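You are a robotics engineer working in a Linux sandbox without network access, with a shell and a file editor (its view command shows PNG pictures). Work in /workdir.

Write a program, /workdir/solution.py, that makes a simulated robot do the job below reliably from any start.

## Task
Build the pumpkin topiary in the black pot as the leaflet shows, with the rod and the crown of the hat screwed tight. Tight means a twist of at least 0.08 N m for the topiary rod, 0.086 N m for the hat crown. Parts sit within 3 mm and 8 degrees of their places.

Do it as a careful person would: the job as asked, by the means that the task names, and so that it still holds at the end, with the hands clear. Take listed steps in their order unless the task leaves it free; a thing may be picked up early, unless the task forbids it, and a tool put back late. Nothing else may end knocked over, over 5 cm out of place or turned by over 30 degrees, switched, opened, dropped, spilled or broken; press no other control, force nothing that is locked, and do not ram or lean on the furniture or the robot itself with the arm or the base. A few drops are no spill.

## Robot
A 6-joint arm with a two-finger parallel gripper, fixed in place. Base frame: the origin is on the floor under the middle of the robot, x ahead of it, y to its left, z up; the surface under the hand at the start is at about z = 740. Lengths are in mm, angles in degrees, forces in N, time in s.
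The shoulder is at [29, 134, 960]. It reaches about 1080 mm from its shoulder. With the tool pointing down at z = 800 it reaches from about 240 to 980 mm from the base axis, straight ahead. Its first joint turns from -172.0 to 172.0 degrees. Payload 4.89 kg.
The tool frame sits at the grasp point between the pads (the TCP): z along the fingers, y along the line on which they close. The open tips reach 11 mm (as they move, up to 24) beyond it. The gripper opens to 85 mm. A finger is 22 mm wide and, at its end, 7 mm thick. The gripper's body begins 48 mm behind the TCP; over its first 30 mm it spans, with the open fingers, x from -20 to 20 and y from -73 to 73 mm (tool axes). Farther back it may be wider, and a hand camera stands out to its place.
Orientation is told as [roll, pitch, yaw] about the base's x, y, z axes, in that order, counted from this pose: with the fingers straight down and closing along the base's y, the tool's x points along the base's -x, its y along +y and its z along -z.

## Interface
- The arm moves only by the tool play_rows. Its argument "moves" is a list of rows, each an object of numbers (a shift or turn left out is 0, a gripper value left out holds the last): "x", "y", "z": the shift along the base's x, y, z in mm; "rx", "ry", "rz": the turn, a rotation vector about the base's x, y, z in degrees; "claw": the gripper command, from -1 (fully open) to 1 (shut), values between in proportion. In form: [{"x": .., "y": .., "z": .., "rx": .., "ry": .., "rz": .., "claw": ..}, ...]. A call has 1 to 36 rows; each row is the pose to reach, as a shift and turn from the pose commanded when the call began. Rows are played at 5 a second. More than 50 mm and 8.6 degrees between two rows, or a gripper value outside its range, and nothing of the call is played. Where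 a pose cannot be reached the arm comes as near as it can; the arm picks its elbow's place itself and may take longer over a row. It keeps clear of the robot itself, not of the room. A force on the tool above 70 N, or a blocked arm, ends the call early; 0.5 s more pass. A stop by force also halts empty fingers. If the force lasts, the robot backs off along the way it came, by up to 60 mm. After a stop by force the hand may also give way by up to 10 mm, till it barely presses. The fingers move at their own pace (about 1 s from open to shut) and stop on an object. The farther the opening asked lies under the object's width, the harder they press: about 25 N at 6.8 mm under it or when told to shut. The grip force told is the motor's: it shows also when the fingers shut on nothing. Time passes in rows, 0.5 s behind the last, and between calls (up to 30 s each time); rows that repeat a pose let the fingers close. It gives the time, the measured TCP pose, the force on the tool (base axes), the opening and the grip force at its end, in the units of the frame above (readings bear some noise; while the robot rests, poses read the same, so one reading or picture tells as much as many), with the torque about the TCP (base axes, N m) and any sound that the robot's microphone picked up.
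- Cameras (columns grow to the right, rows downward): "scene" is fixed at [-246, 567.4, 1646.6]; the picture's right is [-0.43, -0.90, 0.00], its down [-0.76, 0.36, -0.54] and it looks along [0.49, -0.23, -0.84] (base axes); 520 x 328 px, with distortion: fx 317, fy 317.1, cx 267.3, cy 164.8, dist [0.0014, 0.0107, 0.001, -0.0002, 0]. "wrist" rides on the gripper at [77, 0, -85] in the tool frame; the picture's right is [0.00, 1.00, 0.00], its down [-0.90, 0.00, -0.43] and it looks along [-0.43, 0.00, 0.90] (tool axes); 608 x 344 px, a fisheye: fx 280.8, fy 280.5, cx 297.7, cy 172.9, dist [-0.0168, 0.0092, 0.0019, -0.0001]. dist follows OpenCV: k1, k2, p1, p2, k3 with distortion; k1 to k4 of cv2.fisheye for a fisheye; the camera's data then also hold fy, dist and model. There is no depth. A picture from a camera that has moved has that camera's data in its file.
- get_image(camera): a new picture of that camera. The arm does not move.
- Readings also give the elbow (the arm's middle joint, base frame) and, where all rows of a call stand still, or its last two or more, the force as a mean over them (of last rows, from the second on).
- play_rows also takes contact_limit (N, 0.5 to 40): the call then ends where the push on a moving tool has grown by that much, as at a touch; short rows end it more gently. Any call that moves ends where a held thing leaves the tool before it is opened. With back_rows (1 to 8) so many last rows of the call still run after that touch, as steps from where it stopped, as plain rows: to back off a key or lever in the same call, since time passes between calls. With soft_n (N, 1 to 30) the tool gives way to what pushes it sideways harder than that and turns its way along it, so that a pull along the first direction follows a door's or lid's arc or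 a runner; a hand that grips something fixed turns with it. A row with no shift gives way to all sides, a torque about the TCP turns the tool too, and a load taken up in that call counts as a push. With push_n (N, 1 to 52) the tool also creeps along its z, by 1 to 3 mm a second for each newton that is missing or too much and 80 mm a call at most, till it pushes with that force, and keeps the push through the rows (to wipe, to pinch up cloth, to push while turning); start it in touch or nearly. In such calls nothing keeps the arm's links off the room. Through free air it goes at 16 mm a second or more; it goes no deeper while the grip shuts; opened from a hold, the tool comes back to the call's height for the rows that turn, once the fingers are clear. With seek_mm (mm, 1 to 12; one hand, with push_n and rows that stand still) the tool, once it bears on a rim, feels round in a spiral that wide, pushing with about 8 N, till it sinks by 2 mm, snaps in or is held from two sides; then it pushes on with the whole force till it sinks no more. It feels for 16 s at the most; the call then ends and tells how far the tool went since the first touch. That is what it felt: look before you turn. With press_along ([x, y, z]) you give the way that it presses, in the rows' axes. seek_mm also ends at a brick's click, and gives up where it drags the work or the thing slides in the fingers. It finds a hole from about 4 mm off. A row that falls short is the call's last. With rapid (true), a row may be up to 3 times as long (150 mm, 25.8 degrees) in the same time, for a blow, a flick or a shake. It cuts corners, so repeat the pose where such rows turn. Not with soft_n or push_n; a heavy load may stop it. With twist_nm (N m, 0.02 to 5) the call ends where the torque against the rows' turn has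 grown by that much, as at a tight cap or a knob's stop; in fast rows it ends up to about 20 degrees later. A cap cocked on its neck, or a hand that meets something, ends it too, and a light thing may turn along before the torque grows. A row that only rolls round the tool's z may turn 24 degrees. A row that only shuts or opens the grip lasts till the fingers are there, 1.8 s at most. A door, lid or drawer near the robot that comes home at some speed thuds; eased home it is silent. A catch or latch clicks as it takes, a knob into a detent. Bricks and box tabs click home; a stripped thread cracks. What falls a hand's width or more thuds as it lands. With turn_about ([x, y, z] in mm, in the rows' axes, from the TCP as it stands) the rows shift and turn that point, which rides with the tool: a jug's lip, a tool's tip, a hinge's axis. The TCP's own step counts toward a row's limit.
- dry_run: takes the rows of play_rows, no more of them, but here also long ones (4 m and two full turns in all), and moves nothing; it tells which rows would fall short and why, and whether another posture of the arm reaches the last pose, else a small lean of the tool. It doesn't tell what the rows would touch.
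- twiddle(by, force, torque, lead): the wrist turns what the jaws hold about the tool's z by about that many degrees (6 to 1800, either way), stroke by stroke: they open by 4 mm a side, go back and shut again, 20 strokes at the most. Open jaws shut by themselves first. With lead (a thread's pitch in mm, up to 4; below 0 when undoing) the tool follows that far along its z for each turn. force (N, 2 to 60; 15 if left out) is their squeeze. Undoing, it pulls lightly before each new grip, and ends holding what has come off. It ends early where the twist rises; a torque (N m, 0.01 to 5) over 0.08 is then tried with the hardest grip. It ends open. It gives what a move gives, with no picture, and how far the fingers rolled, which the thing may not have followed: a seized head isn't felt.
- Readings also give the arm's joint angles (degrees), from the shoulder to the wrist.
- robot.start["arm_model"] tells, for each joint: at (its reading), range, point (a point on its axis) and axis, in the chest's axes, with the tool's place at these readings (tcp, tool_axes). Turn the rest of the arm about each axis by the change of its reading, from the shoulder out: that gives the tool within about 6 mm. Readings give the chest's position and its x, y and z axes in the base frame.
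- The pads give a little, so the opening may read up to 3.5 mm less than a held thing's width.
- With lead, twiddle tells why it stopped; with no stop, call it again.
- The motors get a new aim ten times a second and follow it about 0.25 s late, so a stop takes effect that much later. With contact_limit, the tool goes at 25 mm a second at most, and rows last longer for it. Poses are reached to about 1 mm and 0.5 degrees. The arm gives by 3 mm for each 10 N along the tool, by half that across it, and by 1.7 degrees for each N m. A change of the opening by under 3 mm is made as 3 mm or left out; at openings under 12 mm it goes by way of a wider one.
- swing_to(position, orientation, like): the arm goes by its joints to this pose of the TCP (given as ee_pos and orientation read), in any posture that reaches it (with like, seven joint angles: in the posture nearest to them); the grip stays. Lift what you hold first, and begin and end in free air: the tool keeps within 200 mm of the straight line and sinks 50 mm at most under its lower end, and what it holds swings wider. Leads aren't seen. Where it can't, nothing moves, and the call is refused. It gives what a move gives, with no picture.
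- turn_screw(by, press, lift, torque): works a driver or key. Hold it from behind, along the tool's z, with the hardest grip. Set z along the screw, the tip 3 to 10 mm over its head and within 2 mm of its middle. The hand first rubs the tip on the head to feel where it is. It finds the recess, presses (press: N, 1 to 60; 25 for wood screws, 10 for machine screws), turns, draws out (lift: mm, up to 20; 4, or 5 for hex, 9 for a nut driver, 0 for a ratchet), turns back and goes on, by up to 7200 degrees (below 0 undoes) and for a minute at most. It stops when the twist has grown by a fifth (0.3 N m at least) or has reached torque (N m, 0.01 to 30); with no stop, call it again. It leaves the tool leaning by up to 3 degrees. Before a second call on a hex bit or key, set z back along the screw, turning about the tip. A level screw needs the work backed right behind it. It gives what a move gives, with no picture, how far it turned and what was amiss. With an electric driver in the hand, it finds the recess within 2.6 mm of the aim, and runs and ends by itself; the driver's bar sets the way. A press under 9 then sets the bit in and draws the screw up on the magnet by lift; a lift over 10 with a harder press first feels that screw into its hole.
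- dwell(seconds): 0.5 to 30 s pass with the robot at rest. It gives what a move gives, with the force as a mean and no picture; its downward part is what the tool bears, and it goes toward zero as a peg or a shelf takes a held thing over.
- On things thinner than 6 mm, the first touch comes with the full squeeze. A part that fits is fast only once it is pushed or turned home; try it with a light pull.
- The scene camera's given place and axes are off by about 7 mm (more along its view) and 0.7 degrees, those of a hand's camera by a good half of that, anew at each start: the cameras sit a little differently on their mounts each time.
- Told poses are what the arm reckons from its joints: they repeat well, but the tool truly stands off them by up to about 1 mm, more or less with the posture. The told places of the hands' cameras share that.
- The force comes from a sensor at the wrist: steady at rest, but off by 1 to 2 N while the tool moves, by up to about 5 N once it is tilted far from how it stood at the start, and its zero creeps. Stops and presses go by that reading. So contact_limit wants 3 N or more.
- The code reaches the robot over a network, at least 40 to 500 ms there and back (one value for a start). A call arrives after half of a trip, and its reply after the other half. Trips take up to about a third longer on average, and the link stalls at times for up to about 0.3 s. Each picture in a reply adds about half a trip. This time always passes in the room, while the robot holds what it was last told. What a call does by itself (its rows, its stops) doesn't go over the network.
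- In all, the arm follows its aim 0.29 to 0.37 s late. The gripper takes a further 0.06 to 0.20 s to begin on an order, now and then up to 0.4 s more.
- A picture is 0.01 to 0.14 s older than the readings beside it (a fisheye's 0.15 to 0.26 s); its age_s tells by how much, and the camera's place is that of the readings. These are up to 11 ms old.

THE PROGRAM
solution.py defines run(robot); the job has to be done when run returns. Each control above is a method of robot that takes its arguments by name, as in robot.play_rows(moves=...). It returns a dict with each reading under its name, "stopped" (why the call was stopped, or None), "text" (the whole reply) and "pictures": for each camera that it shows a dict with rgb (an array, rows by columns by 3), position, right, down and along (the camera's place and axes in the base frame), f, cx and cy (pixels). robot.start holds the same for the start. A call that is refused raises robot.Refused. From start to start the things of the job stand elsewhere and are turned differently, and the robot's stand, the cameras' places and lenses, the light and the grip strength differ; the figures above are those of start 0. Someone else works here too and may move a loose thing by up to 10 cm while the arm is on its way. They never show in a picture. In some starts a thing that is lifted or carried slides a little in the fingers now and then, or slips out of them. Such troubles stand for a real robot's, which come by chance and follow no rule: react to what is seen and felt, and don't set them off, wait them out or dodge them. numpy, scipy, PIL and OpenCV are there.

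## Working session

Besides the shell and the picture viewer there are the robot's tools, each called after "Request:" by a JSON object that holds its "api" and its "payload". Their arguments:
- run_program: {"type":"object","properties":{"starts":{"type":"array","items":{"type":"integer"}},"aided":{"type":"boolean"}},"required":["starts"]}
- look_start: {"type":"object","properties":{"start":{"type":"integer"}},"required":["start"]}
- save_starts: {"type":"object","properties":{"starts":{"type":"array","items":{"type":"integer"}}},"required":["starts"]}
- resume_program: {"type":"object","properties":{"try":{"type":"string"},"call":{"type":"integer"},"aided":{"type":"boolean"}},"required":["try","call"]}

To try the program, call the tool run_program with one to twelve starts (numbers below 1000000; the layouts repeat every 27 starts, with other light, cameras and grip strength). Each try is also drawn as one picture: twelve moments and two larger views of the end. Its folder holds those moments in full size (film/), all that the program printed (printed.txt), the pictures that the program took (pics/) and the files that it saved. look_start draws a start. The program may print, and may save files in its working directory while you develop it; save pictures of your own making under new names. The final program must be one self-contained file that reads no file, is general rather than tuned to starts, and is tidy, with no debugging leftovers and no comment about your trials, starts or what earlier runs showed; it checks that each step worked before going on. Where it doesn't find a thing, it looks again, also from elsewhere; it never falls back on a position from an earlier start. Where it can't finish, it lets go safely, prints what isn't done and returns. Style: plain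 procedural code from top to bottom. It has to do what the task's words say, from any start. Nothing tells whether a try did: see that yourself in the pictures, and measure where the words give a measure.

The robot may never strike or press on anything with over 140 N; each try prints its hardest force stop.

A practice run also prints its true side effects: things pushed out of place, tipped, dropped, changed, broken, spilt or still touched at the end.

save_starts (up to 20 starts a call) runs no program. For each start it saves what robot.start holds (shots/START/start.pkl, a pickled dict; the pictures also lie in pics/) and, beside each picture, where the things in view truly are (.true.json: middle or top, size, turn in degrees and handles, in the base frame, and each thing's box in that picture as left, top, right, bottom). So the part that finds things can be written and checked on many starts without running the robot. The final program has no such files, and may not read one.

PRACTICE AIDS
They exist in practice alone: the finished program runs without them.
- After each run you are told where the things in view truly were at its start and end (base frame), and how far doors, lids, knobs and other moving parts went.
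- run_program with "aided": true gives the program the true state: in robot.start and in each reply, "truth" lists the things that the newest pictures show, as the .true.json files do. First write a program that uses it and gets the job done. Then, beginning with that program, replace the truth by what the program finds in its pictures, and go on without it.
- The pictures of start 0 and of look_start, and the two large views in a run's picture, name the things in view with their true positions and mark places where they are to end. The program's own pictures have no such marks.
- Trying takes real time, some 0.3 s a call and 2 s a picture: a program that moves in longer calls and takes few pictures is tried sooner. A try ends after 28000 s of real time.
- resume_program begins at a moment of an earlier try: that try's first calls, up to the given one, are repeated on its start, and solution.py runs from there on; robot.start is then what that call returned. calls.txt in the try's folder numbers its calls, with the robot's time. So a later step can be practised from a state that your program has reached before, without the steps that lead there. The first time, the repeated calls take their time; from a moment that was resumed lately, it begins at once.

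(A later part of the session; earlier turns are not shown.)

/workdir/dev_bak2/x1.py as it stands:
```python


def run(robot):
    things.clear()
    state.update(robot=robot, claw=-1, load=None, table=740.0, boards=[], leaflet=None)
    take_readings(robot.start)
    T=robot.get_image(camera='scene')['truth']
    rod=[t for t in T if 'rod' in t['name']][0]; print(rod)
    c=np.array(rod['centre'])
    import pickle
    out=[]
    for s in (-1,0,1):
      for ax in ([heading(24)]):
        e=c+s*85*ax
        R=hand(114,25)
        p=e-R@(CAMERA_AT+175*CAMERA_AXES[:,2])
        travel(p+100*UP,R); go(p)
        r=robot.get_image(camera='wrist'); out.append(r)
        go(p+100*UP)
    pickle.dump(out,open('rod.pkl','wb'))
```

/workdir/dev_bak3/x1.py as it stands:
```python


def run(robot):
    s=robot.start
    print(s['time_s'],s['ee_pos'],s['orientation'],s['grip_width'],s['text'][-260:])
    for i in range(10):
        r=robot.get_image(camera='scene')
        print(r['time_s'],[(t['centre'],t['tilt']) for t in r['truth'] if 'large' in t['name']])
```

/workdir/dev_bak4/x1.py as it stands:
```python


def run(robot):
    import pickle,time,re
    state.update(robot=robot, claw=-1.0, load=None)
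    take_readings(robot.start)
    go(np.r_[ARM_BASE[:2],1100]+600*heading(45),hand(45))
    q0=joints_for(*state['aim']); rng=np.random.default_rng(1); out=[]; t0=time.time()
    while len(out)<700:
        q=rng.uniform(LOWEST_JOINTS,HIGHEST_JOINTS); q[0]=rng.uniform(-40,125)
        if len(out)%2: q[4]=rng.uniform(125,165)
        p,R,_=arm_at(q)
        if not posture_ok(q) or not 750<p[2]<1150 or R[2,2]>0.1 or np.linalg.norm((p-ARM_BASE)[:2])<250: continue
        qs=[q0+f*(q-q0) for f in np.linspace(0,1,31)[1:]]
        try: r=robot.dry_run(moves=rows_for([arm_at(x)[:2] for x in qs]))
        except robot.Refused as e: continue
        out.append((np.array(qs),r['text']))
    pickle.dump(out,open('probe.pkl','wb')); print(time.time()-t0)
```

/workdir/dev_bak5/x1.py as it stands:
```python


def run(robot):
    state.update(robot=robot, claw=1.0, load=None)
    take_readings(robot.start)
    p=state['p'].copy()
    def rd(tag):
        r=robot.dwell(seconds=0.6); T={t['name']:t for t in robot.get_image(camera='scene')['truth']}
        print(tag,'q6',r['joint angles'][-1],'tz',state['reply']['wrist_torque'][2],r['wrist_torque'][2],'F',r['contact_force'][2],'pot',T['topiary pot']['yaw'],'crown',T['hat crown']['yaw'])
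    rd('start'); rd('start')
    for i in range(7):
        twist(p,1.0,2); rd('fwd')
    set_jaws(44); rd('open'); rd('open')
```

```bash
cd /workdir; cat dev/p3_find.py; cat dev/resume.py; cat dev/devhooks.py
```

```text
# ---------------------------------------------------------------- colours on a plan of the table

def ramp(value, low, high):
    return np.clip((value - low) / (high - low), 0, 1)


COLOURS = {     # how much a pixel looks like each colour, from its tones relative to the table's grey
    'green': lambda red, yellow, light: ramp(red, -0.09, -0.16) * ramp(yellow, 0.1, 0.2),
    'orange': lambda red, yellow, light: ramp(red, 0.42, 0.55) * ramp(yellow, 0.5, 0.8),
    'yellow': lambda red, yellow, light: ramp(yellow, 0.6, 0.85) * ramp(red, 0, 0.1) * ramp(red, 0.55, 0.42),
    'purple': lambda red, yellow, light: ramp(yellow, -0.2, -0.4),
    'black': lambda red, yellow, light: ramp(light, -0.7, -1.1) * ramp(np.hypot(red, yellow), 0.45, 0.3),
    'white': lambda red, yellow, light: (ramp(red - 0.2 * yellow, 0.01, 0.03) * ramp(np.hypot(red, yellow), 0.22, 0.15)
                                         * ramp(light, -1.0, -0.7)),
    'wood': lambda red, yellow, light: (ramp(yellow, 0.12, 0.22) * ramp(yellow, 0.8, 0.6)
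                                        * ramp(red, 0.05, 0.11) * ramp(red, 0.4, 0.3)),
    'brown': lambda red, yellow, light: (ramp(yellow - 0.5 * light, 0.2, 0.8)
                                         * ramp(yellow, 0.2, 0.3) * ramp(yellow, 0.9, 0.7)),
}


def colour_map(view, colour):
    if colour not in view:
        view[colour] = COLOURS[colour](*(tone - np.float32(grey) for tone, grey in zip(view['tones'], state['grey'])))
    return view[colour]


def cover(image, view, points, value):
    """Paint the silhouette of some points into an image."""
    return cv2.fillConvexPoly(image, cv2.convexHull(project(view, points).round().astype(np.int32)), value)


def blank_out(views, known=(), leaflet=True):
    """Mark in each view the pixels that the fingers, the known things and the leaflet leave free."""
    bodies = []
    for thing in known:
        radius, length = SIZE[thing['kind']]
        drum = solid((radius + 2, -length / 2), (radius + 2, length / 2))[0]
        bodies.append(thing['pos'] + drum @ frame_along(thing['axis']).T)
    if leaflet and state['leaflet'] is not None:
        x, y, yaw = state['leaflet']
        bodies.append([x, y, state['table']] + SHAPES['leaflet'][0][0] @ turn([0, 0, yaw]).T)
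    for view in views:
        rows, columns = np.indices(view['rgb'].shape[:2])
        view['free'] = in_sight(view, np.dstack([columns, rows])).astype(np.float32)
        for body in bodies:
            cover(view['free'], view, body, 0)


def level_grid(centre, half, cell):
    steps = cell * np.arange(-round(half / cell), round(half / cell) + 1)
    return np.dstack(np.meshgrid(centre[0] + steps, centre[1] + steps))


def plan_view(views, colour, grid, height):
    """The mean over the views of a colour at a height above the grid, and whether they see it."""
    points = np.dstack([grid, np.zeros(grid.shape[:2]) + height])
    total, seen = 0, 0
    for view in views:
        pixels = project(view, points)
        weight = sample(view['free'], pixels) * ramp(np.linalg.norm(points - view['position'], axis=2), 850, 550)
        total, seen = total + weight * sample(colour_map(view, colour), pixels), seen + weight
    return total / (seen + 0.3), seen / (seen + 0.3)


def contrast(inner, outer):
    return inner / inner.sum() - outer / outer.sum()


def spots(plan, grid, radius, count):
    """The places, with their scores, where a plan is most above its surroundings within a radius."""
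    cell, reach = grid[0, 1, 0] - grid[0, 0, 0], 1.3 * radius + 12
    away = np.linalg.norm(level_grid((0, 0), reach, cell), axis=2)
    response = cv2.filter2D(plan, -1, contrast(away < 0.9 * radius, (away > 1.2 * radius + 3) & (away <= reach)))
    found = []
    for _ in range(count):
        best = np.unravel_index(np.argmax(response), response.shape)
        found.append((grid[best], response[best]))
        response[np.linalg.norm(grid - grid[best], axis=2) < radius + 12] = -1
    return found


def best_place(plan, pattern, grid, yaws):
    """Where (x, y, yaw) a pattern(x, y) matches a plan best, and how well."""
    offsets, options = level_grid((0, 0), 260, grid[0, 1, 0] - grid[0, 0, 0]), []
    for yaw in yaws:
        x, y = np.moveaxis(in_frame(offsets, np.array([0, 0, yaw])), -1, 0)
        response = cv2.filter2D(plan, -1, pattern(x, y), borderType=cv2.BORDER_CONSTANT)
        best = np.unravel_index(np.argmax(response), response.shape)
        options.append((np.r_[grid[best], yaw], response[best]))
    return max(options, key=lambda option: option[1])


# ---------------------------------------------------------------- finding things

def fit_level(kind, place, height, views, slack, reaches):
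    """Fit a board or the leaflet, given as (x, y, yaw); returns that and the share of the outline found."""
    pos, frame, share = fit(SHAPES[kind], np.r_[place[:2], state['table'] + height], turn([0, 0, place[2]]), views,
                            [slack, slack, FIXED, FIXED, FIXED, slack / 3], reaches)
    return np.r_[pos[:2], bearing(frame[:, 0])], share


def set_topiary(pos, frame):
    things['pot'] = {'kind': 'pot', 'pos': pos, 'axis': UP, 'frame': frame}
    for thing in things.values():
        if 'seat' in thing:
            thing['pos'] = pos + frame @ thing['seat']


def find_pot(views):
    """Find the pot anywhere in the views by its green top. Returns whether it was there."""
    blank_out(views)
    grid = level_grid(np.mean([view['position'] for view in views], 0), 540, 6)
    plan = plan_view(views, 'green', grid, state['table'] + 2 * POT_TOP)[0]
    (spot, score), = spots(plan, grid, SIZE['pot'][0], 1)
    if score < 0.35:
        return False
    shape, slack = topiary_shape(), [15, 15, FIXED, FIXED, FIXED, 15]
    pos = fit(shape[:1], np.r_[spot, state['table'] + POT_TOP], np.eye(3), views, slack, (10, 6, 3))[0]
    near = bearing(things['pot']['frame'][:, 0]) if 'pot' in things else 0.0
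    pos, frame, _ = best_fit(fit(shape, pos, turn([0, 0, near + yaw]), views, slack, (4, 2, 2))
                             for yaw in range(-90, 90, 6))
    note('find_pot %.2f %.2f' % (score, _), pos)  #DEV
    set_topiary(pos, frame)
    return True


def measure_grey(views):
    """Take the table round the pot as the neutral colour."""
    ring = things['pot']['pos'] + np.vstack([circle(radius, -POT_TOP) for radius in (85, 100, 115, 130)])
    pixels = [project(view, ring) for view in views]
    light = np.vstack([sample(view['rgb'], at[None])[0][in_sight(view, at)] for view, at in zip(views, pixels)])
    state['grey'] = np.median(tones(np.log(light)), axis=1)
    for view in views:
        for colour in COLOURS:
            view.pop(colour, None)


def find_leaflet(views):
    """The leaflet is a sloping sheet of white paper that faces the robot from beyond the pot; its foot is sought."""
    def pattern(x, y):
        inward, beyond = y + LEAFLET_HALF[1], np.abs(x) - LEAFLET_HALF[0]
        strip = (inward > 0) & (inward < 17)
        return contrast(strip & (beyond < 0),
                        (strip & (beyond >= 0) & (beyond < 35)) | ((beyond < 0) & (inward < 0) & (inward > -20)))
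    azimuth = bearing(things['pot']['pos'] - ARM_BASE)
    blank_out(views, things.values(), leaflet=False)
    grid = level_grid(things['pot']['pos'] + 300 * heading(azimuth), 480, 8)
    plan, seen = plan_view(views, 'white', grid, state['table'])
    place, score = best_place(plan - 0.3 * seen, pattern, grid, azimuth - 90 + np.arange(-45, 46, 3))
    place, share = fit_level('leaflet', place, 0, views, 10, (8, 6, 4, 3))
    note('leaflet %.2f %.2f' % (score, share), place, dev_err('leaflet', place))  #DEV
    if score > 0.2 and share > state['leaflet share']:
        state['leaflet'], state['leaflet share'] = place, share


def find_boards(views, grid):
    """The two wooden boards; how well each height's outline fits tells the thick one from the thin one."""
    def pattern(x, y):
        beyond = np.maximum(np.abs(x) - BOARD_HALF[0], np.abs(y) - BOARD_HALF[1])
        return contrast((beyond < 0) & (beyond > -40), (beyond > 4) & (beyond < 24))
    blank_out(views, things.values())
    plan, state['boards'] = plan_view(views, 'wood', grid, state['table'] + 15)[0], []
    for _ in BOARD_HEIGHTS:
        place, score = best_place(plan, pattern, grid, range(0, 180, 4))
        plan[(np.abs(in_frame(grid, place)) < BOARD_HALF + 10).all(2)] = 0
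        if score > 0.3:
            height, place, _ = best_fit((height, *fit_level('board', place, height, views, 8, (7, 5, 3, 2, 2)))
                                        for height in BOARD_HEIGHTS)
            state['boards'].append(np.r_[place, height])
            note('board %.2f %.2f' % (score, _), state['boards'][-1], dev_err('board', place))  #DEV


# How parts look: the radius of the spot that the first colour makes, and each colour's least share.
LOOKS = {'large': (29, {'orange': 0.6}), 'small': (21, {'purple': 0.6}), 'collar': (27, {'green': 0.6}),
         'brim': (28, {'black': 0.6}), 'crown': (14, {'black': 0.3, 'orange': 0.03}),
         'pick': (9, {'orange': 0.12, 'yellow': 0.08}), 'bead': (13, {'yellow': 0.45}),
         'medium': (25, {'white': 0.4}), 'rod': (7, {'brown': 0.18})}


def resting_poses(kind, spot):
    """The ways, as (middle, axis), in which a part may rest with its coloured spot at a place."""
    radius, length = SIZE[kind]
    floor = np.r_[spot[:2], support_under(spot)]
    if kind == 'rod':
        return [(floor + (length / 2 - ROD_SUNK) * UP, UP)]
    if kind == 'pick':
        lying = [direction(a, 104) for a in range(0, 360, 24)]
        return [(floor + 10 * UP, UP)] + [(floor + 8.8 * UP - 10 * axis, axis) for axis in lying]
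    if kind == 'crown':
        return [(floor + length / 2 * UP, UP)] + [(floor + 13 * UP, direction(a, 102)) for a in range(0, 360, 24)]
    leaning = [(22, 60)] if length < radius else [(24, 60), (48, 36), (72, 30), (92, 30)]
    middle = np.r_[spot[:2], state['table'] + 14] if length < radius else floor + radius * UP
    tilted = [(middle, direction(a, tilt)) for tilt, step in leaning for a in range(0, 360, step)]
    return [(floor + length / 2 * UP, UP)] + tilted


def colour_match(kind, pos, frame, views):
    """How well the colours within a part's silhouette suit it (0 to 1)."""
    body = pos + SHAPES[kind][0][0] @ frame.T
    masks = [cover(np.zeros(view['rgb'].shape[:2], np.uint8), view, body, 1) for view in views]
    area = max(1, sum(int(mask.sum()) for mask in masks))
    return min(min(1.0, sum((colour_map(view, colour) * mask).sum() for view, mask in zip(views, masks)) / area / least)
               for colour, least in LOOKS[kind][1].items())


def clear_views(views, point):
    """Up to five views of a point: the nearest of those in which no known thing hides it."""
    views = sorted((view for view in views if in_sight(view, project(view, point))),
                   key=lambda view: np.linalg.norm(view['position'] - point))
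    steps = np.arange(18, 300, 8)[:, None]
    clear = [view for view in views if distance(point + steps * unit(view['position'] - point)).min() > 0]
    return (clear if len(clear) > 1 else views)[:5]


def shake_rod(best, views):
    """Refit a lying rod with its ends moved at random or swapped, since its shadow and its two ends look alike."""
    random = np.random.default_rng(0)
    for spread, way in zip(np.linspace(9, 1, 120), itertools.cycle((1, -1))):
        axis = way * best[1][:, 2]
        ends = best[0] + (random.normal(0, spread) + np.array([[92], [-92]])) * axis + random.normal(0, spread, (2, 3))
        best = best_fit([best, fit(SHAPES['rod'], ends.mean(0), frame_along(unit(ends[0] - ends[1])), views,
                                   [6, 6, 6, 4, 4, 4], (5, 3, 2, 2))])
    return best


def identify(kind, poses, views):
    """Starting from each of some poses, the part that explains the views best, with its score (0 to 1)."""
    views = clear_views(views, poses[0][0])
    if len(views) < 2:
        return None, 0.0
    slack = [6, 6, 4] + [1.5 if kind == 'rod' else 15] * 3
    rough = sorted((fit(SHAPES[kind], pos, frame_along(axis), views, slack, (6, 3)) for pos, axis in poses),
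                   key=lambda result: -result[2])
    pos, frame, share = best_fit(fit(SHAPES[kind], pos, frame, views, slack, (4, 3, 2, 2))
                                 for pos, frame, _ in rough[:4])
    if kind == 'rod' and tilt_of(frame[:, 2]) > 15:
        pos, frame, share = shake_rod((pos, frame, share), views)
    axis = -frame[:, 2] if frame[2, 2] < 0 and kind in RINGS else frame[:, 2]
    return {'kind': kind, 'pos': pos, 'axis': axis}, share * colour_match(kind, pos, frame, views)


def mark_changes(views):
    """Of the views that repeat one of the first survey, mark the wood-coloured pixels that have changed since."""
    repeats, near = [], np.ones((5, 5))
    for view, old in itertools.product(views, state['first survey']):
        alike = np.linalg.norm(view['position'] - old['position']) < 6 and view['along'] @ old['along'] > 0.999
        if alike and view is not old:
            change = sum(np.maximum(np.maximum(now - cv2.dilate(then, near), cv2.erode(then, near) - now), 0)
                         for now, then in zip(view['tones'], old['tones']))
            view['changed'] = ramp(change, 0.02, 0.15) * colour_map(view, 'wood')
            repeats.append(view)
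    return repeats


def fallen_rods(views, grid, count):
    """The likeliest lines of new wood in the space above the grid, each as the poses that a rod along it may have."""
    views = mark_changes(views)
    if not views:
        return
    steps = np.array([grid[0, 1, 0] - grid[0, 0, 0]] * 2 + [7.0])
    corner = np.r_[grid[0, 0], state['table'] + 7]
    space = np.dstack([plan_view(views, 'changed', grid, corner[2] + steps[2] * level)[0].T for level in range(18)])
    points = corner + steps * np.argwhere(np.ones(space.shape, bool))
    random = np.random.default_rng(0)
    for _ in range(count):
        ends = points[np.argsort(space, axis=None)[-1500:]][random.integers(1500, size=(2, 100000))]
        spans = np.linalg.norm(ends[0] - ends[1], axis=1, keepdims=True)
        axes = (ends[0] - ends[1]) / np.maximum(spans, 1)
        middles = ends[0] - random.uniform(0, 1, spans.shape) * (170 - spans) * axes + (85 - spans) * axes
        middles, axes = (rows[(spans[:, 0] > 35) & (spans[:, 0] < 170)] for rows in (middles, axes))
        if not len(middles):
            return
        cells = (middles[:, None] + np.linspace(-84, 84, 22)[:, None] * axes[:, None] - corner) / steps
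        best = np.argmax(map_coordinates(space, np.moveaxis(cells, -1, 0), order=1).mean(1))
        yield [(middles[best], axes[best])]
        space[(np.linalg.norm(np.cross(points - middles[best], axes[best]), axis=1) < 16).reshape(space.shape)] = 0


def poses_on_rim(kind, spot):
    """The ways in which a flat ring may stand on its rim at a place, upright or propped."""
    floor = np.r_[spot[:2], support_under(spot)]
    return [(floor + SIZE[kind][0] * UP, direction(a, tilt)) for tilt in (90, 60) for a in range(0, 360, 20)]


def candidates(kind, views, grid, count):
    """The likeliest parts of a kind on the grid, apart from all known things, best first with their scores."""
    def places(rises, radius):
        plan = np.mean([plan_view(views, colour, grid, support_under(grid) + rise)[0] for rise in rises], 0)
        return [spot for spot, score in spots(plan, grid, radius, count) if score > 0.08]
    colour = next(iter(LOOKS[kind][1]))
    like_pot = colour in ('green', 'black', 'brown')
    blank_out(views, [thing for name, thing in things.items() if name != 'pot' or like_pot])
    rises = {'pick': [14], 'crown': [24], 'rod': [40, 70, 100, 130, 155]}.get(kind, [SIZE[kind][1] / 2 + 3])
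    found = [identify(kind, resting_poses(kind, spot), views) for spot in places(rises, LOOKS[kind][0])]
    if all(score < 0.5 for _, score in found):
        if kind == 'rod':
            found += [identify(kind, poses, views) for poses in fallen_rods(views, grid, count)]
        elif kind in ('collar', 'brim'):
            found += [identify(kind, poses_on_rim(kind, spot), views) for spot in places([15, 28, 41], 14)]
    found = [(thing, score) for thing, score in found if thing and is_apart(thing)]
    return sorted(found, key=lambda option: -option[1])


def is_apart(thing):
    return all(np.linalg.norm(thing['pos'] - other['pos']) > 18 for other in things.values())


def map_table(views):
    """Find the leaflet, the boards and the loose parts afresh, the plainest kinds first."""
    for name in [name for name, thing in things.items() if name != 'pot' and 'seat' not in thing]:
        del things[name]
    grid = level_grid(things['pot']['pos'], 620, 4)
    if state['leaflet share'] < 0.4:
        find_leaflet(views)
    find_boards(views, grid)
    for kind in LOOKS:
        names = [name for name, wanted, _ in STEPS if wanted == kind and name not in things]
        found = candidates(kind, views, grid, len(names) + 2) if names else []
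        names and note(kind, ['%.2f' % f[1] for f in found], [dev_err(kind, f[0]['pos']) for f in found[:len(names)]])  #DEV
        for thing, score in found:
            if names and score > 0.22 and is_apart(thing):
                things[names.pop(0)] = thing
"""resume.py RUN done last: build a solution that goes on from a moment of RUN"""
exec(open('/workdir/dev/env.py').read())
os.system('python3 /workdir/dev/build.py')
run_=sys.argv[1]; run_world(run_)
W=pickle.load(open(f'/workdir/runs/{run_}/world.pkl','rb'))
open('/workdir/solution.py','a').write('\nimport pickle\nXARGS=%r\nWORLD,MOUNT=pickle.loads(%r)\n'%((run_,int(sys.argv[2]),int(sys.argv[3])),pickle.dumps((W,state['mount'])))+open('/workdir/dev/x1.py').read())


import time as _time
_NAMES={'pot':'topiary pot','collar':'leaf collar','large':'large bored','bead':'spacer bead','medium':'medium bored','small':'small bored','brim':'hat brim','pick':'candy corn','rod':'topiary rod','crown':'hat crown','board':'board','leaflet':'leaflet'}
_dev={'n':0,'truth':{}, 't0':_time.time()}
def _fmt(x):
    if isinstance(x,np.ndarray): return '['+' '.join('%.1f'%v for v in x.ravel())+']'
    if isinstance(x,(list,tuple)): return '('+' '.join(_fmt(v) for v in x)+')'
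    if isinstance(x,(float,np.floating)): return '%.2f'%x
    return str(x)
def note(*a):
    s=' '.join(['%4.0f #%d'%(state.get('reply',{}).get('time_s',0),_dev['n'])]+[_fmt(x) for x in a])
    if 'robot' in state: open('log.txt','a').write(s+'\n')
    if a[0] in ('TROUBLE','SLID') or 'robot' not in state: print(s[:90],flush=True)
def dev_shot(reply):
    _dev['n']+=1
    T=reply.get('truth') or []
    for n in {t['name'] for t in T}:
        new=[t for t in T if t['name']==n]; old=_dev['truth'].get(n,[])
        if len(new)==1 and ('pick' in n or 'bead' in n) and old:
            new=new+sorted(old,key=lambda t:-np.linalg.norm(np.subtract(t['centre'],new[0]['centre'])))[:1]
        _dev['truth'][n]=new
def dev_true(kind,pos):
    c=[t for n,l in _dev['truth'].items() if _NAMES[kind] in n for t in l]
    return min(c,key=lambda t:np.linalg.norm(np.array(t['centre'][:2])-pos[:2])) if c else None
def dev_err(kind,pos):
    t=dev_true(kind,pos)
    if t is None: return ''
    if kind in('board','leaflet'): return 'err'+_fmt(np.r_[pos[:2]-t['centre'][:2],(pos[2]-t['yaw']+90)%180-90])
    return 'err'+_fmt(pos-t['centre'])+'t%d'%t['tilt']

def dev_screw(name):
    if not state['robot'].start.get('truth'): return ''
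    T={t['name']:t for t in state['robot'].get_image(camera='scene')['truth']}
    try:
        a,b=T['topiary pot'],T['topiary rod' if name=='rod' else 'hat crown']
        return 'pot',a['centre'][:2],a['yaw'],'z',b['centre'][2],'rel',(b['yaw']-a['yaw'])%360
    except KeyError: return 'hidden'
def dev_next(kind,seat,views):
    i=[s[2] for s in STEPS].index(seat)
    if i+1<len(STEPS):
        _,k,s=STEPS[i+1]
        pos,frame,share=fit(SHAPES[k],things['pot']['pos']+things['pot']['frame']@s,np.eye(3),views,[1,1,3,2,2,FIXED],(5,3,2,2))
        note('absent',k,share,colour_match(k,pos,frame,views))

def dev_hand(kind,pos,R):
    t=dev_true(kind,pos)
    return '' if t is None else 'true'+_fmt(R.T@(t['centre']-pos))+'t%d'%t['tilt']
def dev_dump():
    import pickle
    pickle.dump((things,{k:state[k] for k in ('boards','leaflet','table')}),open('world.pkl','wb'))

DEV_DROPS=[]
_travel=travel
def travel(p,R):
    load=state['load']
    if load and load['name'] in DEV_DROPS:
        DEV_DROPS.remove(load['name'])
        rng=np.random.default_rng(int(abs(state['p']*10).sum()))
        poses=haul(state['aim'],(p,R))
        k=int(rng.uniform(0,0.85)*len(poses))
        if k>8: play(poses[:k-6]); poses=poses[k-6:]; k=6
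        rows=rows_for(poses[:k+4])
        for r in rows[k:]: r['claw']=max(-1,1-2*(state['width']+10)/85)
        take_readings(state['robot'].play_rows(moves=rows)); play([state['aim']]*2)
        note('DROPPED',load['name'],poses[k][0])
        set_jaws(0)
        raise Trouble('test drop')
    _travel(p,R)

def dev_trouble(e):
    import traceback
    note('trouble', str(e))
    if not isinstance(e,Trouble): print('EXC',traceback.format_exc()[-900:])

def _drop_here(tag):
    load=state['load']
    if load and tag+load['name'] in DEV_DROPS:
        DEV_DROPS.remove(tag+load['name']); set_jaws(state['width']+10); note('DROPPED',load['name']); raise Trouble('test drop')
_twist,_feel_in=twist,feel_in
def twist(*a,**k):
    _drop_here('at '); return _twist(*a,**k)
def feel_in(*a):
    _drop_here('at '); return _feel_in(*a)
```

```bash
cd /workdir; cat dev/x1.py; ls runs/048_start4; sed -n 1,200p runs/048_start4/log.txt | cut -c1-170 | grep -n -A25 DROPPED | head -90
```

```text
def run(robot):
    import pickle,re
    RUN,DONE,LAST=XARGS
    state.update({'robot': robot, 'claw': -1.0, 'load': None, 'calibrated': True, 'brought': None, 'blocked': [], 'first survey': [],
                  'leaflet share':1.0,'mount': (np.zeros(3), np.eye(3), 1.0), 'grey': np.array([0.0, 0.08, 4.9])})
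    t,s=WORLD; things.update(t); state.update(s); state['mount']=MOUNT
    for name,kind,seat in STEPS[:DONE]: things[name]={'kind':kind,'axis':UP,'seat':SEATS[name]}
    set_topiary(things['pot']['pos'],things['pot']['frame'])
    take_readings(robot.start)
    for number,(name,kind,seat) in enumerate(STEPS[DONE:LAST]):
        for attempt in range(number==0,5):
            try:
                if attempt: recover()
                do_step(name,kind,attempt); print('DONE',name); break
            except Exception as e:
                dev_trouble(e); print(name,e)
        else: return
calls.txt
film
film.png
log.txt
pics
printed.txt
solution.py
world.pkl
49: 305 #38 DROPPED second pick
50- 305 #38 trouble test drop
51- 334 #41 topiary 0.76 3 [0.0 0.1 0.0] err[-0.2 -1.2 -0.0]t0
52- 334 #41 seated pick 0.19 0.00 [-0.4 0.4 0.5] 0.97 err[-73.0 -59.5 0.5]t0
53- 373 #51 find_pot 0.90 0.75 [398.7 500.7 780.0]
54- 373 #51 board 0.84 0.74 [602.0 306.1 134.5 26.0] err[0.0 -0.9 -0.5]
55- 373 #51 board 0.82 0.68 [212.3 693.4 134.9 12.0] err[0.3 -0.6 -0.1]
56- 373 #51 large (0.86) (err[0.6 -1.1 0.5]t0)
57- 373 #51 small (0.84) (err[-0.1 -2.1 -0.8]t0)
58- 373 #51 collar (0.76) (err[0.3 -1.0 0.3]t17)
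59- 373 #51 brim (0.70) (err[-0.1 -1.3 0.1]t24)
60- 373 #51 crown (0.85) (err[0.1 -1.2 -0.6]t0)
61- 373 #51 pick (0.74) (err[0.2 -2.2 -0.5]t104)
62- 373 #51 bead (0.74 0.74 0.09) (err[0.1 -1.5 1.3]t0 err[0.7 -0.7 1.1]t41)
63- 373 #51 medium (0.53 0.22 0.22) (err[-0.6 -1.6 -1.5]t19)
64- 373 #51 rod (0.80 0.28 0.20) (err[-0.8 -1.5 -0.8]t0)
65- 402 #55 locate second pick 4 (0.75) (104.00 [-0.0 -0.0 0.4] err[0.2 -2.2 -0.1]t104)
66- 407 #56 hover 0.76 1.00 [0.2 0.3 0.5] lean -104 slant 0 [-2.9 0.0 15.6] 36.60
67- 415 #56 grip 22.80 30.60 [-0.2 0.4 0.1] (0.40 0.00 -0.50)
68- 457 #60 locate second pick 4 (0.74) (103.79 [-0.9 0.7 0.2] err[-1.2 -1.5 0.3]t104)
69- 468 #61 hover 0.75 1.00 [0.3 -0.1 0.4] lean -64 slant 40 [0.3 0.0 20.0] 36.60
70- 476 #61 grip 22.40 30.90 [0.3 -0.3 0.0] (0.00 0.00 -1.20)
71- 484 #62 in hand pick 0.67 0.72 [1.4 0.7 -0.5] -1.7 lean -64 w22.4 true[1.4 -0.2 1.6]t1
72- 484 #62 over pot 0.51 [-0.1 -2.4 0.0] 100
73- 488 #62 in at [0.4 0.6 -9.5]
74- 490 #62 slid to 2.2 (0.90 0.00 1.00)
--
84: 576 #71 DROPPED rod
85- 576 #71 trouble test drop
86- 600 #74 topiary 0.57 3 [-0.3 -0.5 0.0] err[-0.6 -1.8 -0.0]t0
87- 600 #74 seated rod 0.78 1.00 [0.1 0.3 2.5] 0.07 err[-0.5 -0.5 -5.5]t0
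88- 630 #74 stroke False [0.5 0.2 -1.0] 149.90 0.04 (pot (399.00 501.00) -141.00 z 914.00 rel 60.00)
89- 652 #74 stroke False [-0.4 -1.4 -1.2] 150.10 0.02 (pot (399.00 501.00) -141.00 z 914.00 rel 120.00)
90- 674 #74 stroke False [-0.0 -1.6 -2.7] 149.70 0.04 (pot (399.00 501.00) -142.00 z 912.00 rel 181.00)
91- 696 #74 stroke False [-0.6 -2.2 -0.6] 149.90 0.04 (pot (399.00 501.00) -142.00 z 912.00 rel 242.00)
92- 719 #74 stroke False [-0.7 -1.0 -0.7] 149.90 0.04 (pot (399.00 501.00) -142.00 z 911.00 rel 302.00)
93- 741 #74 stroke False [-0.0 -1.9 -3.0] 149.60 0.04 (pot (399.00 501.00) -142.00 z 909.00 rel 3.00)
94- 762 #74 stroke False [-0.3 -0.9 -0.6] 150.30 0.04 (pot (399.00 501.00) -142.00 z 908.00 rel 63.00)
95- 775 #74 stroke True [-0.5 0.7 -2.1] -108.50 -0.02 (pot (399.00 501.00) -142.00 z 908.00 rel 22.00)
96- 793 #74 nudged -126.70 0.17 idle 0.04
97- 815 #77 topiary 0.72 3 [-0.0 -0.7 0.0] err[-0.6 -1.5 -0.0]t0
98- 815 #77 seated rod 0.81 1.00 [-0.0 0.1 0.6] 0.10 err[-0.7 -1.4 0.6]t0
99- 815 #77 DONE rod
100- 834 #81 locate leaf collar 4 (0.57 0.57) (17.15 [0.0 0.5 -0.5] err[0.3 -0.4 -0.2]t17)
101- 844 #82 hover 0.61 1.00 [-0.2 0.1 0.8] lean -40 slant 23 [8.0 0.0 17.1] 70.00
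102- 852 #82 grip 56.00 30.40 [0.6 0.0 0.4] (0.30 -0.50 -0.70)
103- 868 #83 in hand collar 0.46 0.62 [-3.0 0.4 1.6] 0.2 lean -40 w56.0 true[-1.9 -0.3 0.5]t0
104- 868 #83 over pot 0.80 [-1.3 -0.7 0.0] 125
105: 870 #83 DROPPED leaf collar
106- 870 #83 trouble test drop
107- 892 #86 topiary 0.66 3 [0.1 0.0 0.0] err[-0.5 -1.4 0.0]t0
108- 892 #86 seated collar 0.25 1.00 [0.2 -0.4 -2.3] 0.18 err[1.7 -0.8 -167.3]t22
109- 931 #96 find_pot 0.71 0.65 [398.4 499.8 780.0]
110- 931 #96 board 0.85 0.73 [601.9 306.3 134.5 26.0] err[-0.1 -0.7 -0.5]
111- 931 #96 board 0.82 0.66 [212.3 693.7 134.9 12.0] err[0.3 -0.3 -0.1]
112- 931 #96 large (0.83) (err[0.2 -1.4 1.4]t0)
113- 931 #96 small (0.83) (err[-0.3 -1.9 -0.6]t0)
114- 931 #96 collar (0.17 0.15 0.09 0.07 0.06 0.05) (err[-108.7 241.8 -236.1]t22)
115- 931 #96 brim (0.66) (err[-0.4 -1.7 0.8]t24)
116- 931 #96 crown (0.83) (err[-0.2 -1.0 -0.5]t0)
117- 931 #96 bead (0.73 0.69) (err[0.5 -0.8 1.6]t41 err[0.0 -1.4 1.3]t0)
118- 931 #96 medium (0.51 0.27 0.19) (err[-0.6 -1.5 -1.2]t19)
119-1034 #116 board 0.82 0.66 [212.4 693.7 134.9 12.0] err[0.4 -0.3 -0.1]
120-1034 #116 board 0.81 0.74 [602.0 306.4 134.5 26.0] err[0.0 -0.6 -0.5]
121-1034 #116 large (0.79) (err[0.3 -1.2 0.5]t0)
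122-1034 #116 small (0.82) (err[-0.2 -1.6 -0.5]t0)
123-1034 #116 collar (0.04 0.02 0.01 0.00 0.00) (err[20.0 87.0 -219.6]t22)
124-1034 #116 brim (0.76 0.26) (err[-0.0 -1.7 0.8]t24)
125-1034 #116 crown (0.87) (err[-0.1 -0.4 -0.1]t0)
126-1034 #116 bead (0.73 0.67) (err[0.4 -0.9 0.5]t0 err[0.7 -0.1 0.3]t41)
127-1034 #116 medium (0.57 0.18 0.12) (err[-0.2 -0.9 0.1]t19)
128-1034 #116 trouble the leaf collar is nowhere to be seen
129-1067 #119 topiary 0.64 3 [-0.1 -0.1 0.0] err[-0.6 -1.3 -0.0]t0
130-1067 #119 seated collar 0.24 1.00 [0.4 0.5 -3.1] 0.10 err[1.8 0.2 -168.1]t22
```

```bash
cd /workdir; cat dev/p1_motion.py
```

```text
"""Build the pumpkin topiary in the black pot, in the order of the leaflet.

Lengths are in mm, angles in degrees and forces in N, all in the base frame.
"""
import itertools
import math

import cv2
import numpy as np
from scipy.ndimage import map_coordinates
from scipy.spatial.transform import Rotation

UP = np.array([0.0, 0.0, 1.0])
HAND_DOWN = np.diag([-1.0, 1.0, -1.0])

# The arm: shoulder height on the first axis, link lengths, sideways offset of the wrist.
ARM_BASE = np.array([60.0, 0.0, 960.0])
UPPER_ARM, FOREARM, WRIST_SIDE, WRIST_LINK, HAND_LENGTH = 425.0, 392.2, 133.8, 99.9, 242.0
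CAMERA_AT = np.array([77.0, 0.0, -85.0])
CAMERA_AXES = np.array([[0.0, -0.903, -0.430], [1.0, 0.0, 0.0], [0.0, -0.430, 0.903]])
FULL_OPEN = 85.0
GAMMA = 2.2

# The parts: radius and length along their own axis; for tapering ones also heights and their radii.
SIZE = {'pot': (61.0, 80.0), 'rod': (7.0, 194.0), 'pick': (11.5, 60.0), 'crown': (16.0, 58.0),
        'collar': (28.0, 10.0), 'large': (30.0, 46.0), 'medium': (26.0, 40.0),
        'small': (22.0, 34.0), 'bead': (13.5, 18.0), 'brim': (28.5, 9.0)}
TAPERS = {'pot': ([-40, 14, 16], [46, 55, 61]),
          'pick': ([-13, -11, 3, 30], [4, 11.5, 11.5, 2]), 'crown': ([-15, 29], [16, 2]),
          'large': ([-23, -10, 10, 23], [21, 30, 30, 21]), 'medium': ([-20, -9, 9, 20], [19, 26, 26, 19]),
          'small': ([-17, -8, 8, 17], [17, 22, 22, 17])}
BOARD_HALF, BOARD_HEIGHTS = np.array([99.5, 129.5]), (12.0, 26.0)
LEAFLET_HALF, LEAFLET_HEIGHT, LEAFLET_SLOPE = np.array([210.0, 97.0]), 265.0, 62.0
LEAFLET_FACE = np.array([[-210, -97, 0], [210, -97, 0], [210, 44, 265], [-210, 44, 265]], float)

# The leaflet's steps: the part's name, its kind, and where its middle ends in the frame of the pot.
POT_TOP, PICK_HOLE, ROD_SEAT, ROD_SUNK = 40.0, 47.0, 128.0, 22.0
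STEPS = [('first pick', 'pick', (PICK_HOLE, 0, 50)), ('second pick', 'pick', (-PICK_HOLE, 0, 50)),
         ('rod', 'rod', (0, 0, ROD_SEAT)), ('leaf collar', 'collar', (0, 0, 45)),
         ('large pumpkin', 'large', (0, 0, 73)), ('first bead', 'bead', (0, 0, 105)),
         ('medium pumpkin', 'medium', (0, 0, 134)), ('second bead', 'bead', (0, 0, 163)),
         ('small pumpkin', 'small', (0, 0, 189)), ('hat brim', 'brim', (0, 0, 210.5)),
         ('hat crown', 'crown', (0, 0, 244))]
SEATS = {name: np.array(seat, float) for name, _, seat in STEPS}
SCREWED = ('rod', 'crown')
RINGS = ('collar', 'large', 'bead', 'medium', 'small', 'brim')
LOWEST_JOINTS, HIGHEST_JOINTS = np.array([-160, -16, 14, 0, 18, -168]), np.array([160, 105, 154, 262, 141, 168])
FIXED = 0.001   # the slack of a quantity that a fit may not change

state = {}      # the robot, its last readings, the camera's calibration, the fixed furniture
things = {}     # name -> {'kind', 'pos' (middle), 'axis'} of every part as last seen


class Trouble(Exception):
    """A step did not work as planned."""


# ---------------------------------------------------------------- geometry

def unit(v):
    return np.asarray(v, float) / np.linalg.norm(v)


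def turn(vector):
    return Rotation.from_rotvec(vector, degrees=True).as_matrix()


def turn_between(a, b):
    return Rotation.from_matrix(b @ a.T).as_rotvec(degrees=True)


def heading(angle):
    return np.array([math.cos(math.radians(angle)), math.sin(math.radians(angle)), 0.0])


def bearing(v):
    return math.degrees(math.atan2(v[1], v[0]))


def tilt_of(axis):
    return math.degrees(math.acos(np.clip(axis[2], -1, 1)))


def direction(around, tilt):
    return heading(around) * math.sin(math.radians(tilt)) + UP * math.cos(math.radians(tilt))


def frame_along(axis):
    x = unit(np.cross([0.01, 1.0, 0.02], axis))
    return np.column_stack([x, np.cross(axis, x), axis])


def hand(yaw, lean=0.0):
    """Tool axes with the jaws level; a lean below zero puts the camera on the low side."""
    ahead, side = heading(yaw), heading(yaw + 90)
    c, s = math.cos(math.radians(lean)), math.sin(math.radians(lean))
    return np.column_stack([-ahead * c + UP * s, side, -ahead * s - UP * c])


# ---------------------------------------------------------------- arm model

def joints_for(p, R):
    """The six joint angles of the elbow-up posture, or None if out of reach."""
    z = R[:, 2]
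    wrist = p - HAND_LENGTH * z - ARM_BASE
    radius = math.hypot(wrist[0], wrist[1])
    if radius < WRIST_SIDE + 20:
        return None
    q1 = bearing(wrist) - math.degrees(math.asin(WRIST_SIDE / radius))
    ahead, side = heading(q1), heading(q1 + 90)
    link = np.cross(z, side)
    sine = np.linalg.norm(link)
    if sine < 0.05:
        return None
    link /= sine
    u, v = (wrist - WRIST_LINK * link) @ ahead, wrist[2] - WRIST_LINK * link[2]
    bend = (u * u + v * v - UPPER_ARM ** 2 - FOREARM ** 2) / (2 * UPPER_ARM * FOREARM)
    if not -1 < bend < 1.04:
        return None
    q3 = math.acos(min(bend, 1.0))
    q2 = math.atan2(u, v) - math.atan2(FOREARM * math.sin(q3), UPPER_ARM + FOREARM * bend)
    q4 = (math.degrees(q2 + q3 - math.atan2(link @ ahead, link[2])) + 170) % 360 - 80
    q5, q6 = math.atan2(sine, z @ side), math.atan2(R[:, 1] @ link, -R[:, 0] @ link)
    return np.array([q1, math.degrees(q2), math.degrees(q3), q4, math.degrees(q5), math.degrees(q6)])


def arm_at(q):
    """The tool's pose at these joint angles, and balls (x, y, z, radius) round wrist and forearm."""
    q2, q3, q4, q5, q6 = np.radians(q[1:])
    ahead, side = heading(q[0]), heading(q[0] + 90)
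    upper, fore, link = (ahead * math.sin(a) + UP * math.cos(a)
                         for a in (q2, q2 + q3, q2 + q3 - q4 + math.pi / 2))
    end = ARM_BASE + UPPER_ARM * upper + FOREARM * fore
    corner = end + WRIST_SIDE * side
    wrist = corner + WRIST_LINK * link
    z = side * math.cos(q5) + np.cross(side, link) * math.sin(q5)
    x = -link * math.cos(q6) - np.cross(z, link) * math.sin(q6)
    centres = [wrist, wrist - 30 * z, corner, corner - 30 * link, end + 67 * side, end, end - 20 * side,
               end - 70 * fore, end - 140 * fore, end - 210 * fore]
    return wrist + HAND_LENGTH * z, np.column_stack([x, np.cross(z, x), z]), np.c_[centres, np.full(10, 62.0)]


def overrun(q):
    """By how much a posture leaves the range that is safe from singular postures, the stand and the forearm."""
    if q is None:
        return math.inf
    return max(0.0, (LOWEST_JOINTS - q).max(), (q - HIGHEST_JOINTS).max(), (q[0] - 65) / 3 - 15 - q[1],
               q[4] - HIGHEST_JOINTS[4] + max(40 - q[3], q[3] - 220))


def posture_ok(q, leeway=0.0):
    return q is not None and overrun(q) <= leeway


def tip_reach(width):
    """How far the finger tips stand beyond the TCP at this opening."""
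    return 11 + 0.93 * (math.sqrt(57.15 ** 2 - (37.6 - (FULL_OPEN - width) / 2) ** 2) - 43.0)


def hand_balls(width):
    """Balls (x, y, z, radius) that cover the hand, in tool axes; those far back hold a margin."""
    tip, balls = tip_reach(width), []
    for s in (-1, 1):
        for x in (-11, 0, 11):
            balls += [(x, s * (width / 2 + y), tip - z, 0) for y in (0, 7) for z in (0, 8)]
            balls += [(x * 0.8, s * (width / 2 + 12), tip - z, 0) for z in (5, 14, 23)]
            balls += [(x * 0.5, s * (width / 2 + 6), tip - z, 6) for z in (18, 28)]
        balls += [(0, s * (width / 2 + 11), tip - 44, 16), (0, s * (width / 4 + 40), -48, 20),
                  (0, s * 56, -74, 22), (0, s * 20, -72, 24), (-52, s * 14, -90, 8)]
    balls += [(x, y, -51, 3) for x in (-17, -6, 6, 17) for y in (-14, 0, 14)]
    balls += [(x, 0, z, 5) for x in (-15, 15) for z in (-62, -74)]
    balls += [(0, 0, z, 46) for z in (-122, -160, -198)]
    return np.array(balls + [(-38, 0, -107, 25), (83, 0, -103, 24), (55, 0, -118, 16)], float)


# ---------------------------------------------------------------- free space

def in_frame(points, place):
    """Level coordinates of points in the frame (x, y, yaw) of a board or of the leaflet."""
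    return (points[..., :2] - place[:2]) @ np.column_stack([heading(place[2])[:2], heading(place[2] + 90)[:2]])


def outside(a, b):
    """Signed distance from a corner, given the signed distances from its two faces."""
    return np.hypot(np.maximum(a, 0), np.maximum(b, 0)) + np.minimum(np.maximum(a, b), 0)


def distance(points, skip=()):
    """Distance of points from the nearest known thing but the skipped ones."""
    height = points[..., 2] - state['table']
    gap = height.copy()
    for board in state['boards']:
        gap = np.minimum(gap, outside((np.abs(in_frame(points, board)) - BOARD_HALF).max(-1) - 1, height - board[3]))
    if state['leaflet'] is not None:
        local, slope = in_frame(points, state['leaflet']), math.radians(LEAFLET_SLOPE)
        face = height * math.cos(slope) - (local[..., 1] + LEAFLET_HALF[1]) * math.sin(slope)
        sides = np.maximum(np.abs(local[..., 0]) - LEAFLET_HALF[0], np.abs(local[..., 1]) - LEAFLET_HALF[1])
        gap = np.minimum(gap, np.maximum(outside(sides, height - LEAFLET_HEIGHT), face) - 6)
    for name, thing in things.items():
        if name not in skip:
            radius, length = SIZE[thing['kind']]
            offset = points - thing['pos']
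            along = offset @ thing['axis']
            across = np.sqrt(np.maximum((offset * offset).sum(-1) - along * along, 0))
            if thing['kind'] in TAPERS:
                radius = np.interp(along, *TAPERS[thing['kind']])
            gap = np.minimum(gap, outside(across - radius, np.abs(along) - length / 2) - 1.5)
    return gap


def load_balls(load):
    """Balls that cover a held part, in tool axes."""
    radius, length = SIZE[load['kind']]
    if length < 2 * radius:
        spokes = np.linalg.svd(load['axis'][None])[2][1:]
        centres = [load['pos'] + (radius - length / 2) * heading(a)[:2] @ spokes for a in range(0, 360, 45)]
        return np.c_[centres, np.full(8, length / 2)]
    steps = np.linspace(4 - length / 2, length / 2 - 4, math.ceil(length / 11))
    radii = np.interp(steps, *TAPERS.get(load['kind'], ([0], [radius])))
    return np.c_[load['pos'] + steps[:, None] * load['axis'], np.minimum(radii, length / 2 + 2 - np.abs(steps))]


def clearances(poses, width, load=None, skip=(), leeway=0.0):
    """For each pose the least gap between the arm, with its load, and the room; -inf if unreachable."""
    balls = hand_balls(width) if load is None else np.vstack([hand_balls(width), load_balls(load)])
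    gaps = np.full(len(poses), -np.inf)
    reached, bodies = [], []
    for i, (p, R) in enumerate(poses):
        q = joints_for(p, R)
        if posture_ok(q, leeway):
            reached.append(i)
            bodies.append(np.vstack([np.c_[p + balls[:, :3] @ R.T, balls[:, 3]], arm_at(q)[2]]))
    if reached:
        bodies = np.array(bodies)
        gaps[reached] = (distance(bodies[..., :3], skip) - bodies[..., 3]).min(1)
    return gaps


def support_under(points):
    """Height of the table, the board or the pot under points."""
    boards = sum(board[3] * (np.abs(in_frame(points, board)) < BOARD_HALF).all(-1) for board in state['boards'])
    over_pot = np.linalg.norm(points[..., :2] - things['pot']['pos'][:2], axis=-1) < SIZE['pot'][0]
    return state['table'] + np.maximum(boards, SIZE['pot'][1] * over_pot)


# ---------------------------------------------------------------- moving

def take_readings(reply):
    state['reply'] = reply
    state['p'] = np.array(reply['ee_pos'], float)
    state['R'] = Rotation.from_euler('xyz', reply['orientation'], degrees=True).as_matrix() @ HAND_DOWN
    state['width'] = reply['grip_width']
    state['aim'] = (state['p'], state['R'])
    return reply


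def rows_for(poses):
    """The poses as rows; their turns run on evenly past half a turn."""
    (p0, R0), swing, rows = state['aim'], np.zeros(3), []
    for p, R in poses:
        before, swing = swing, turn_between(R0, R)
        if np.linalg.norm(swing - before) > 180:
            swing -= 360 * unit(swing)
        rows.append(dict(zip(('x', 'y', 'z', 'rx', 'ry', 'rz'), np.r_[p - p0, swing].tolist()), claw=state['claw']))
    return rows


def play(poses, **limits):
    """Play the poses as rows, if the arm can follow them. Returns True if a touch or twist limit ended them early."""
    for first in range(0, len(poses), 22):
        part = poses[first:first + 22]
        start, rows = state['aim'][0], rows_for(part)
        if rows[0] != rows[-1] and state['robot'].dry_run(moves=rows).get('would fall short'):
            note(state['robot'].dry_run(moves=rows)['text'], state['reply']['joint angles'], joints_for(*part[-1]))  #DEV
            raise Trouble('the arm could not follow its way')
        reply = take_readings(state['robot'].play_rows(moves=rows, **limits))
        p, R = part[-1]
        if reply['stopped']:
            if limits and 'asked' in reply['stopped']:
                if 'contact_limit' in limits and np.linalg.norm(p - start) > 0.1:
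                    line = unit(p - start)
                    state['aim'] = (start + line * ((state['p'] - start) @ line), R)
                return True
            raise Trouble(reply['stopped'])
        if 'out of reach' in reply['text']:
            note(reply['text'], reply['joint angles'], joints_for(p, R))  #DEV
            raise Trouble('the arm fell short of a pose')
        if 'push_n' not in limits:
            blend = 0.4 if np.linalg.norm(state['p'] - p) < 4 else 1.0
            state['aim'] = (p + blend * (state['p'] - p), turn(blend * turn_between(R, state['R'])) @ R)
    return False


def line(start, end, step=35.0):
    shift, swing = end[0] - start[0], turn_between(start[1], end[1])
    count = max(1, math.ceil(np.linalg.norm(shift) / step), math.ceil(np.linalg.norm(swing) / 7.9))
    return [(start[0] + shift * f, turn(swing * f) @ start[1]) for f in np.arange(1, count + 1) / count]


def go(p, R=None, step=20.0, settle=1, **limits):
    """Move along a straight line."""
    end = (np.asarray(p, float), state['aim'][1] if R is None else R)
    return play(line(state['aim'], end, step) + [end] * settle, **limits)


def shift(offset, **options):
    return go(state['aim'][0] + offset, **options)


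def set_jaws(width):
    state['claw'] = float(np.clip(1 - 2 * width / FULL_OPEN, -1, 1))
    play([state['aim']] * 3)


def arc(start, end):
    """Poses from start to end that turn the joints evenly, at an evenly changing height."""
    qa, qb = joints_for(*start), joints_for(*end)
    if qa is None or qb is None:
        return None
    count = max(1, math.ceil(np.abs(qb - qa).max() / 6.5), math.ceil(np.linalg.norm(end[0] - start[0]) / 30))
    while True:
        poses = [start]
        for f in np.arange(1, count + 1) / count:
            p, R, _ = arm_at(qa + f * (qb - qa))
            poses.append((np.r_[p[:2], start[0][2] + f * (end[0][2] - start[0][2])], R))
        if all(np.linalg.norm(b[0] - a[0]) < 42 and np.linalg.norm(turn_between(a[1], b[1])) < 7.8
               for a, b in zip(poses, poses[1:])):
            return poses[1:]
        count += 1 + count // 5


def glide(start, end):
    """The straight line between two poses, if the joints can follow it smoothly."""
    poses = line(start, end, 25)
    joints = [joints_for(*pose) for pose in [start] + poses]
    return poses if all(q is not None for q in joints) and np.abs(np.diff(joints, axis=0)).max() < 11 else None


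def raised(pose, height, drawn_in, righted):
    """The pose lifted to a height and, if asked, eased for the arm: drawn to a middle radius, or pointed down."""
    p = np.r_[pose[0][:2], height]
    if drawn_in:
        spoke = (p - ARM_BASE) * [1, 1, 0]
        p += unit(spoke) * np.clip(np.linalg.norm(spoke), 560, 700) - spoke
    return p, hand(bearing(pose[1][:, 1]) - 90) if righted else pose[1]


def route(start, end, width, load, across_by=arc):
    """A clear way between two poses (up, across and down), or None. Near its ends it may be as tight as they are."""
    leeway = 2.5 + overrun(joints_for(*start))
    tight = np.clip(clearances([start, end], width, load, leeway=leeway), [-20, -6], 3) - 0.5
    top = max(start[0][2], end[0][2])
    for righted, drawn_in in itertools.product((False, True), repeat=2):
        for height in [top] + [z for z in state['table'] + np.array([110, 170, 230, 290, 340, 390]) if z > top]:
            a, b = (raised(pose, height, drawn_in, righted) for pose in (start, end))
            across = across_by(a, b)
            if across is None:
                continue
            up, down = line(start, a, 25), line(b, end, 25)
            reach = np.array([[np.linalg.norm(p - start[0]), np.linalg.norm(p - end[0])] for p, _ in across])
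            needed = np.r_[np.full(len(up), tight[0]), np.minimum((np.maximum(tight, 0) + reach / 4).min(1), 22),
                           np.full(len(down), tight[1])]
            if (clearances(up + across + down, width, load, leeway=leeway) >= needed).all():
                return up + across + down
    return None


def lowered(pose, floor):
    """A pose of the loaded hand, lowered towards a floor as far as there is ample room."""
    poses = [(np.r_[pose[0][:2], z], pose[1]) for z in np.arange(pose[0][2], min(floor, pose[0][2]) - 1, -15)]
    return poses[max(0, np.cumprod(clearances(poses, state['width'], state['load']) > 22).sum() - 1)]


def kept_low(start, poses):
    """The same way as seen from above, but as low as it may be."""
    floor = min(start[0][2], poses[-1][0][2])
    lows = [start[0][2]] + [lowered(pose, floor)[0][2] for pose in poses]
    way = [start] + [(np.r_[p[:2], min(p[2], max(lows[i:i + 3]))], R) for i, (p, R) in enumerate(poses)] + poses[-1:]
    return [pose for a, b in zip(way, way[1:]) if not (np.allclose(a[0], b[0]) and np.allclose(a[1], b[1]))
            for pose in line(a, b, 26)]


def hazard(poses):
    """How much harm a load would come to if it fell on a way: high up, tipped, or towards the table's near edge."""
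    load, pot = state['load'], things['pot']['pos']
    middles = np.array([p + R @ load['pos'] for p, R in poses])
    tipped = np.array([tilt_of(R @ load['axis']) for _, R in poses]) * load['upright']
    towards_edge = (pot - middles) @ heading(bearing(pot - ARM_BASE))
    return (((middles[:, 2] - state['table']) ** 2 + 8 * tipped ** 2) * np.exp(towards_edge / 130)).sum()


def haul(start, end):
    """The safest way for a load: it stays low and rises only beside the end, on the best side."""
    width, load = state['width'], state['load']
    stages, ways = [(end, [])], []
    for around in range(0, 360, 20) if end[0][2] > start[0][2] + 40 else ():
        stage = lowered((end[0] + 125 * heading(around), end[1]), start[0][2])
        last = clearances([stage], width, load)[0] > 22 and route(stage, end, width, load, glide)
        stages += [(stage, last)] if last else []
    for (stage, last), across_by in itertools.product(stages, (glide, arc)):
        first = route(start, stage, width, load, across_by)
        ways += [kept_low(start, first) + last] if first else []
    return min(ways, key=hazard, default=None)


def travel(p, R):
    """Take the hand, with whatever it holds, to a pose in free air."""
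    poses = haul(state['aim'], (p, R)) if state['load'] else route(state['aim'], (p, R), state['width'], None)
    if poses is None:
        raise Trouble('no clear way for the arm')
    play(poses + [(p, R)] * 2)


def effort(p, R):
    """A measure of how far the joints have to turn to reach a pose."""
    return np.abs(joints_for(p, R) - joints_for(*state['aim'])) @ [1.0, 1.0, 1.0, 0.6, 0.6, 0.3]


# ---------------------------------------------------------------- viewpoints

def open_sight(u, v):
    """Whether pixels of the wrist camera show the room rather than the open fingers or the lens's rim."""
    side = np.abs(u - 300)
    return ((v > 2) & (np.hypot(u - 298, v - 173) < 292)
            & ((v < 198) | ((side < 70) & (v < 315)) | ((side > 130) & (v < 198 + (side - 130) * 0.75))))


def viewpoints(target, count, skip):
    """Clear poses from which the wrist camera sees a point from well spread directions."""
    options = []
    turns = ((0, 0, 0), (50, 0, 12), (-50, 0, 12), (0, -15, 20), (55, -15, 30), (-55, -15, 30))
    for slant, reach, cost in ((34, 235, 0), (24, 290, 25), (18, 380, 50)):
        for around in range(0, 360, 20):
            eye = target + reach * direction(around, slant)
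            sight = target + np.linspace(0.12, 1, 12)[:, None] * (eye - target)
            if distance(sight, skip).min() < 12:
                continue
            for swing, lean, extra in turns:
                R = hand(around + 180 + swing, lean)
                x, y, z = (target - eye) @ R @ CAMERA_AXES
                if -0.38 < y / z < (0.3 if swing == 0 and state['load'] is None else -0.02) and abs(x / z) < 0.8:
                    options.append((eye - R @ CAMERA_AT, R, around, cost + extra))
    gaps = clearances([o[:2] for o in options], state['width'], state['load'])
    options = [o for o, gap in zip(options, gaps) if gap > 14]
    costs = np.array([o[3] + 0.1 * effort(*o[:2]) for o in options])
    chosen, taken = [], []
    while options and len(chosen) < count:
        spread = [min([abs((o[2] - a + 180) % 360 - 180) for a in taken] + [120]) for o in options]
        best = options[int(np.argmax(spread - costs))]
        if best[2] in taken:
            break
        chosen.append(best)
        taken.append(best[2])
    sense = 1 if joints_for(*state['aim'])[5] < 0 else -1
    return sorted((o[:2] for o in chosen), key=lambda pose: sense * joints_for(*pose)[5])
```

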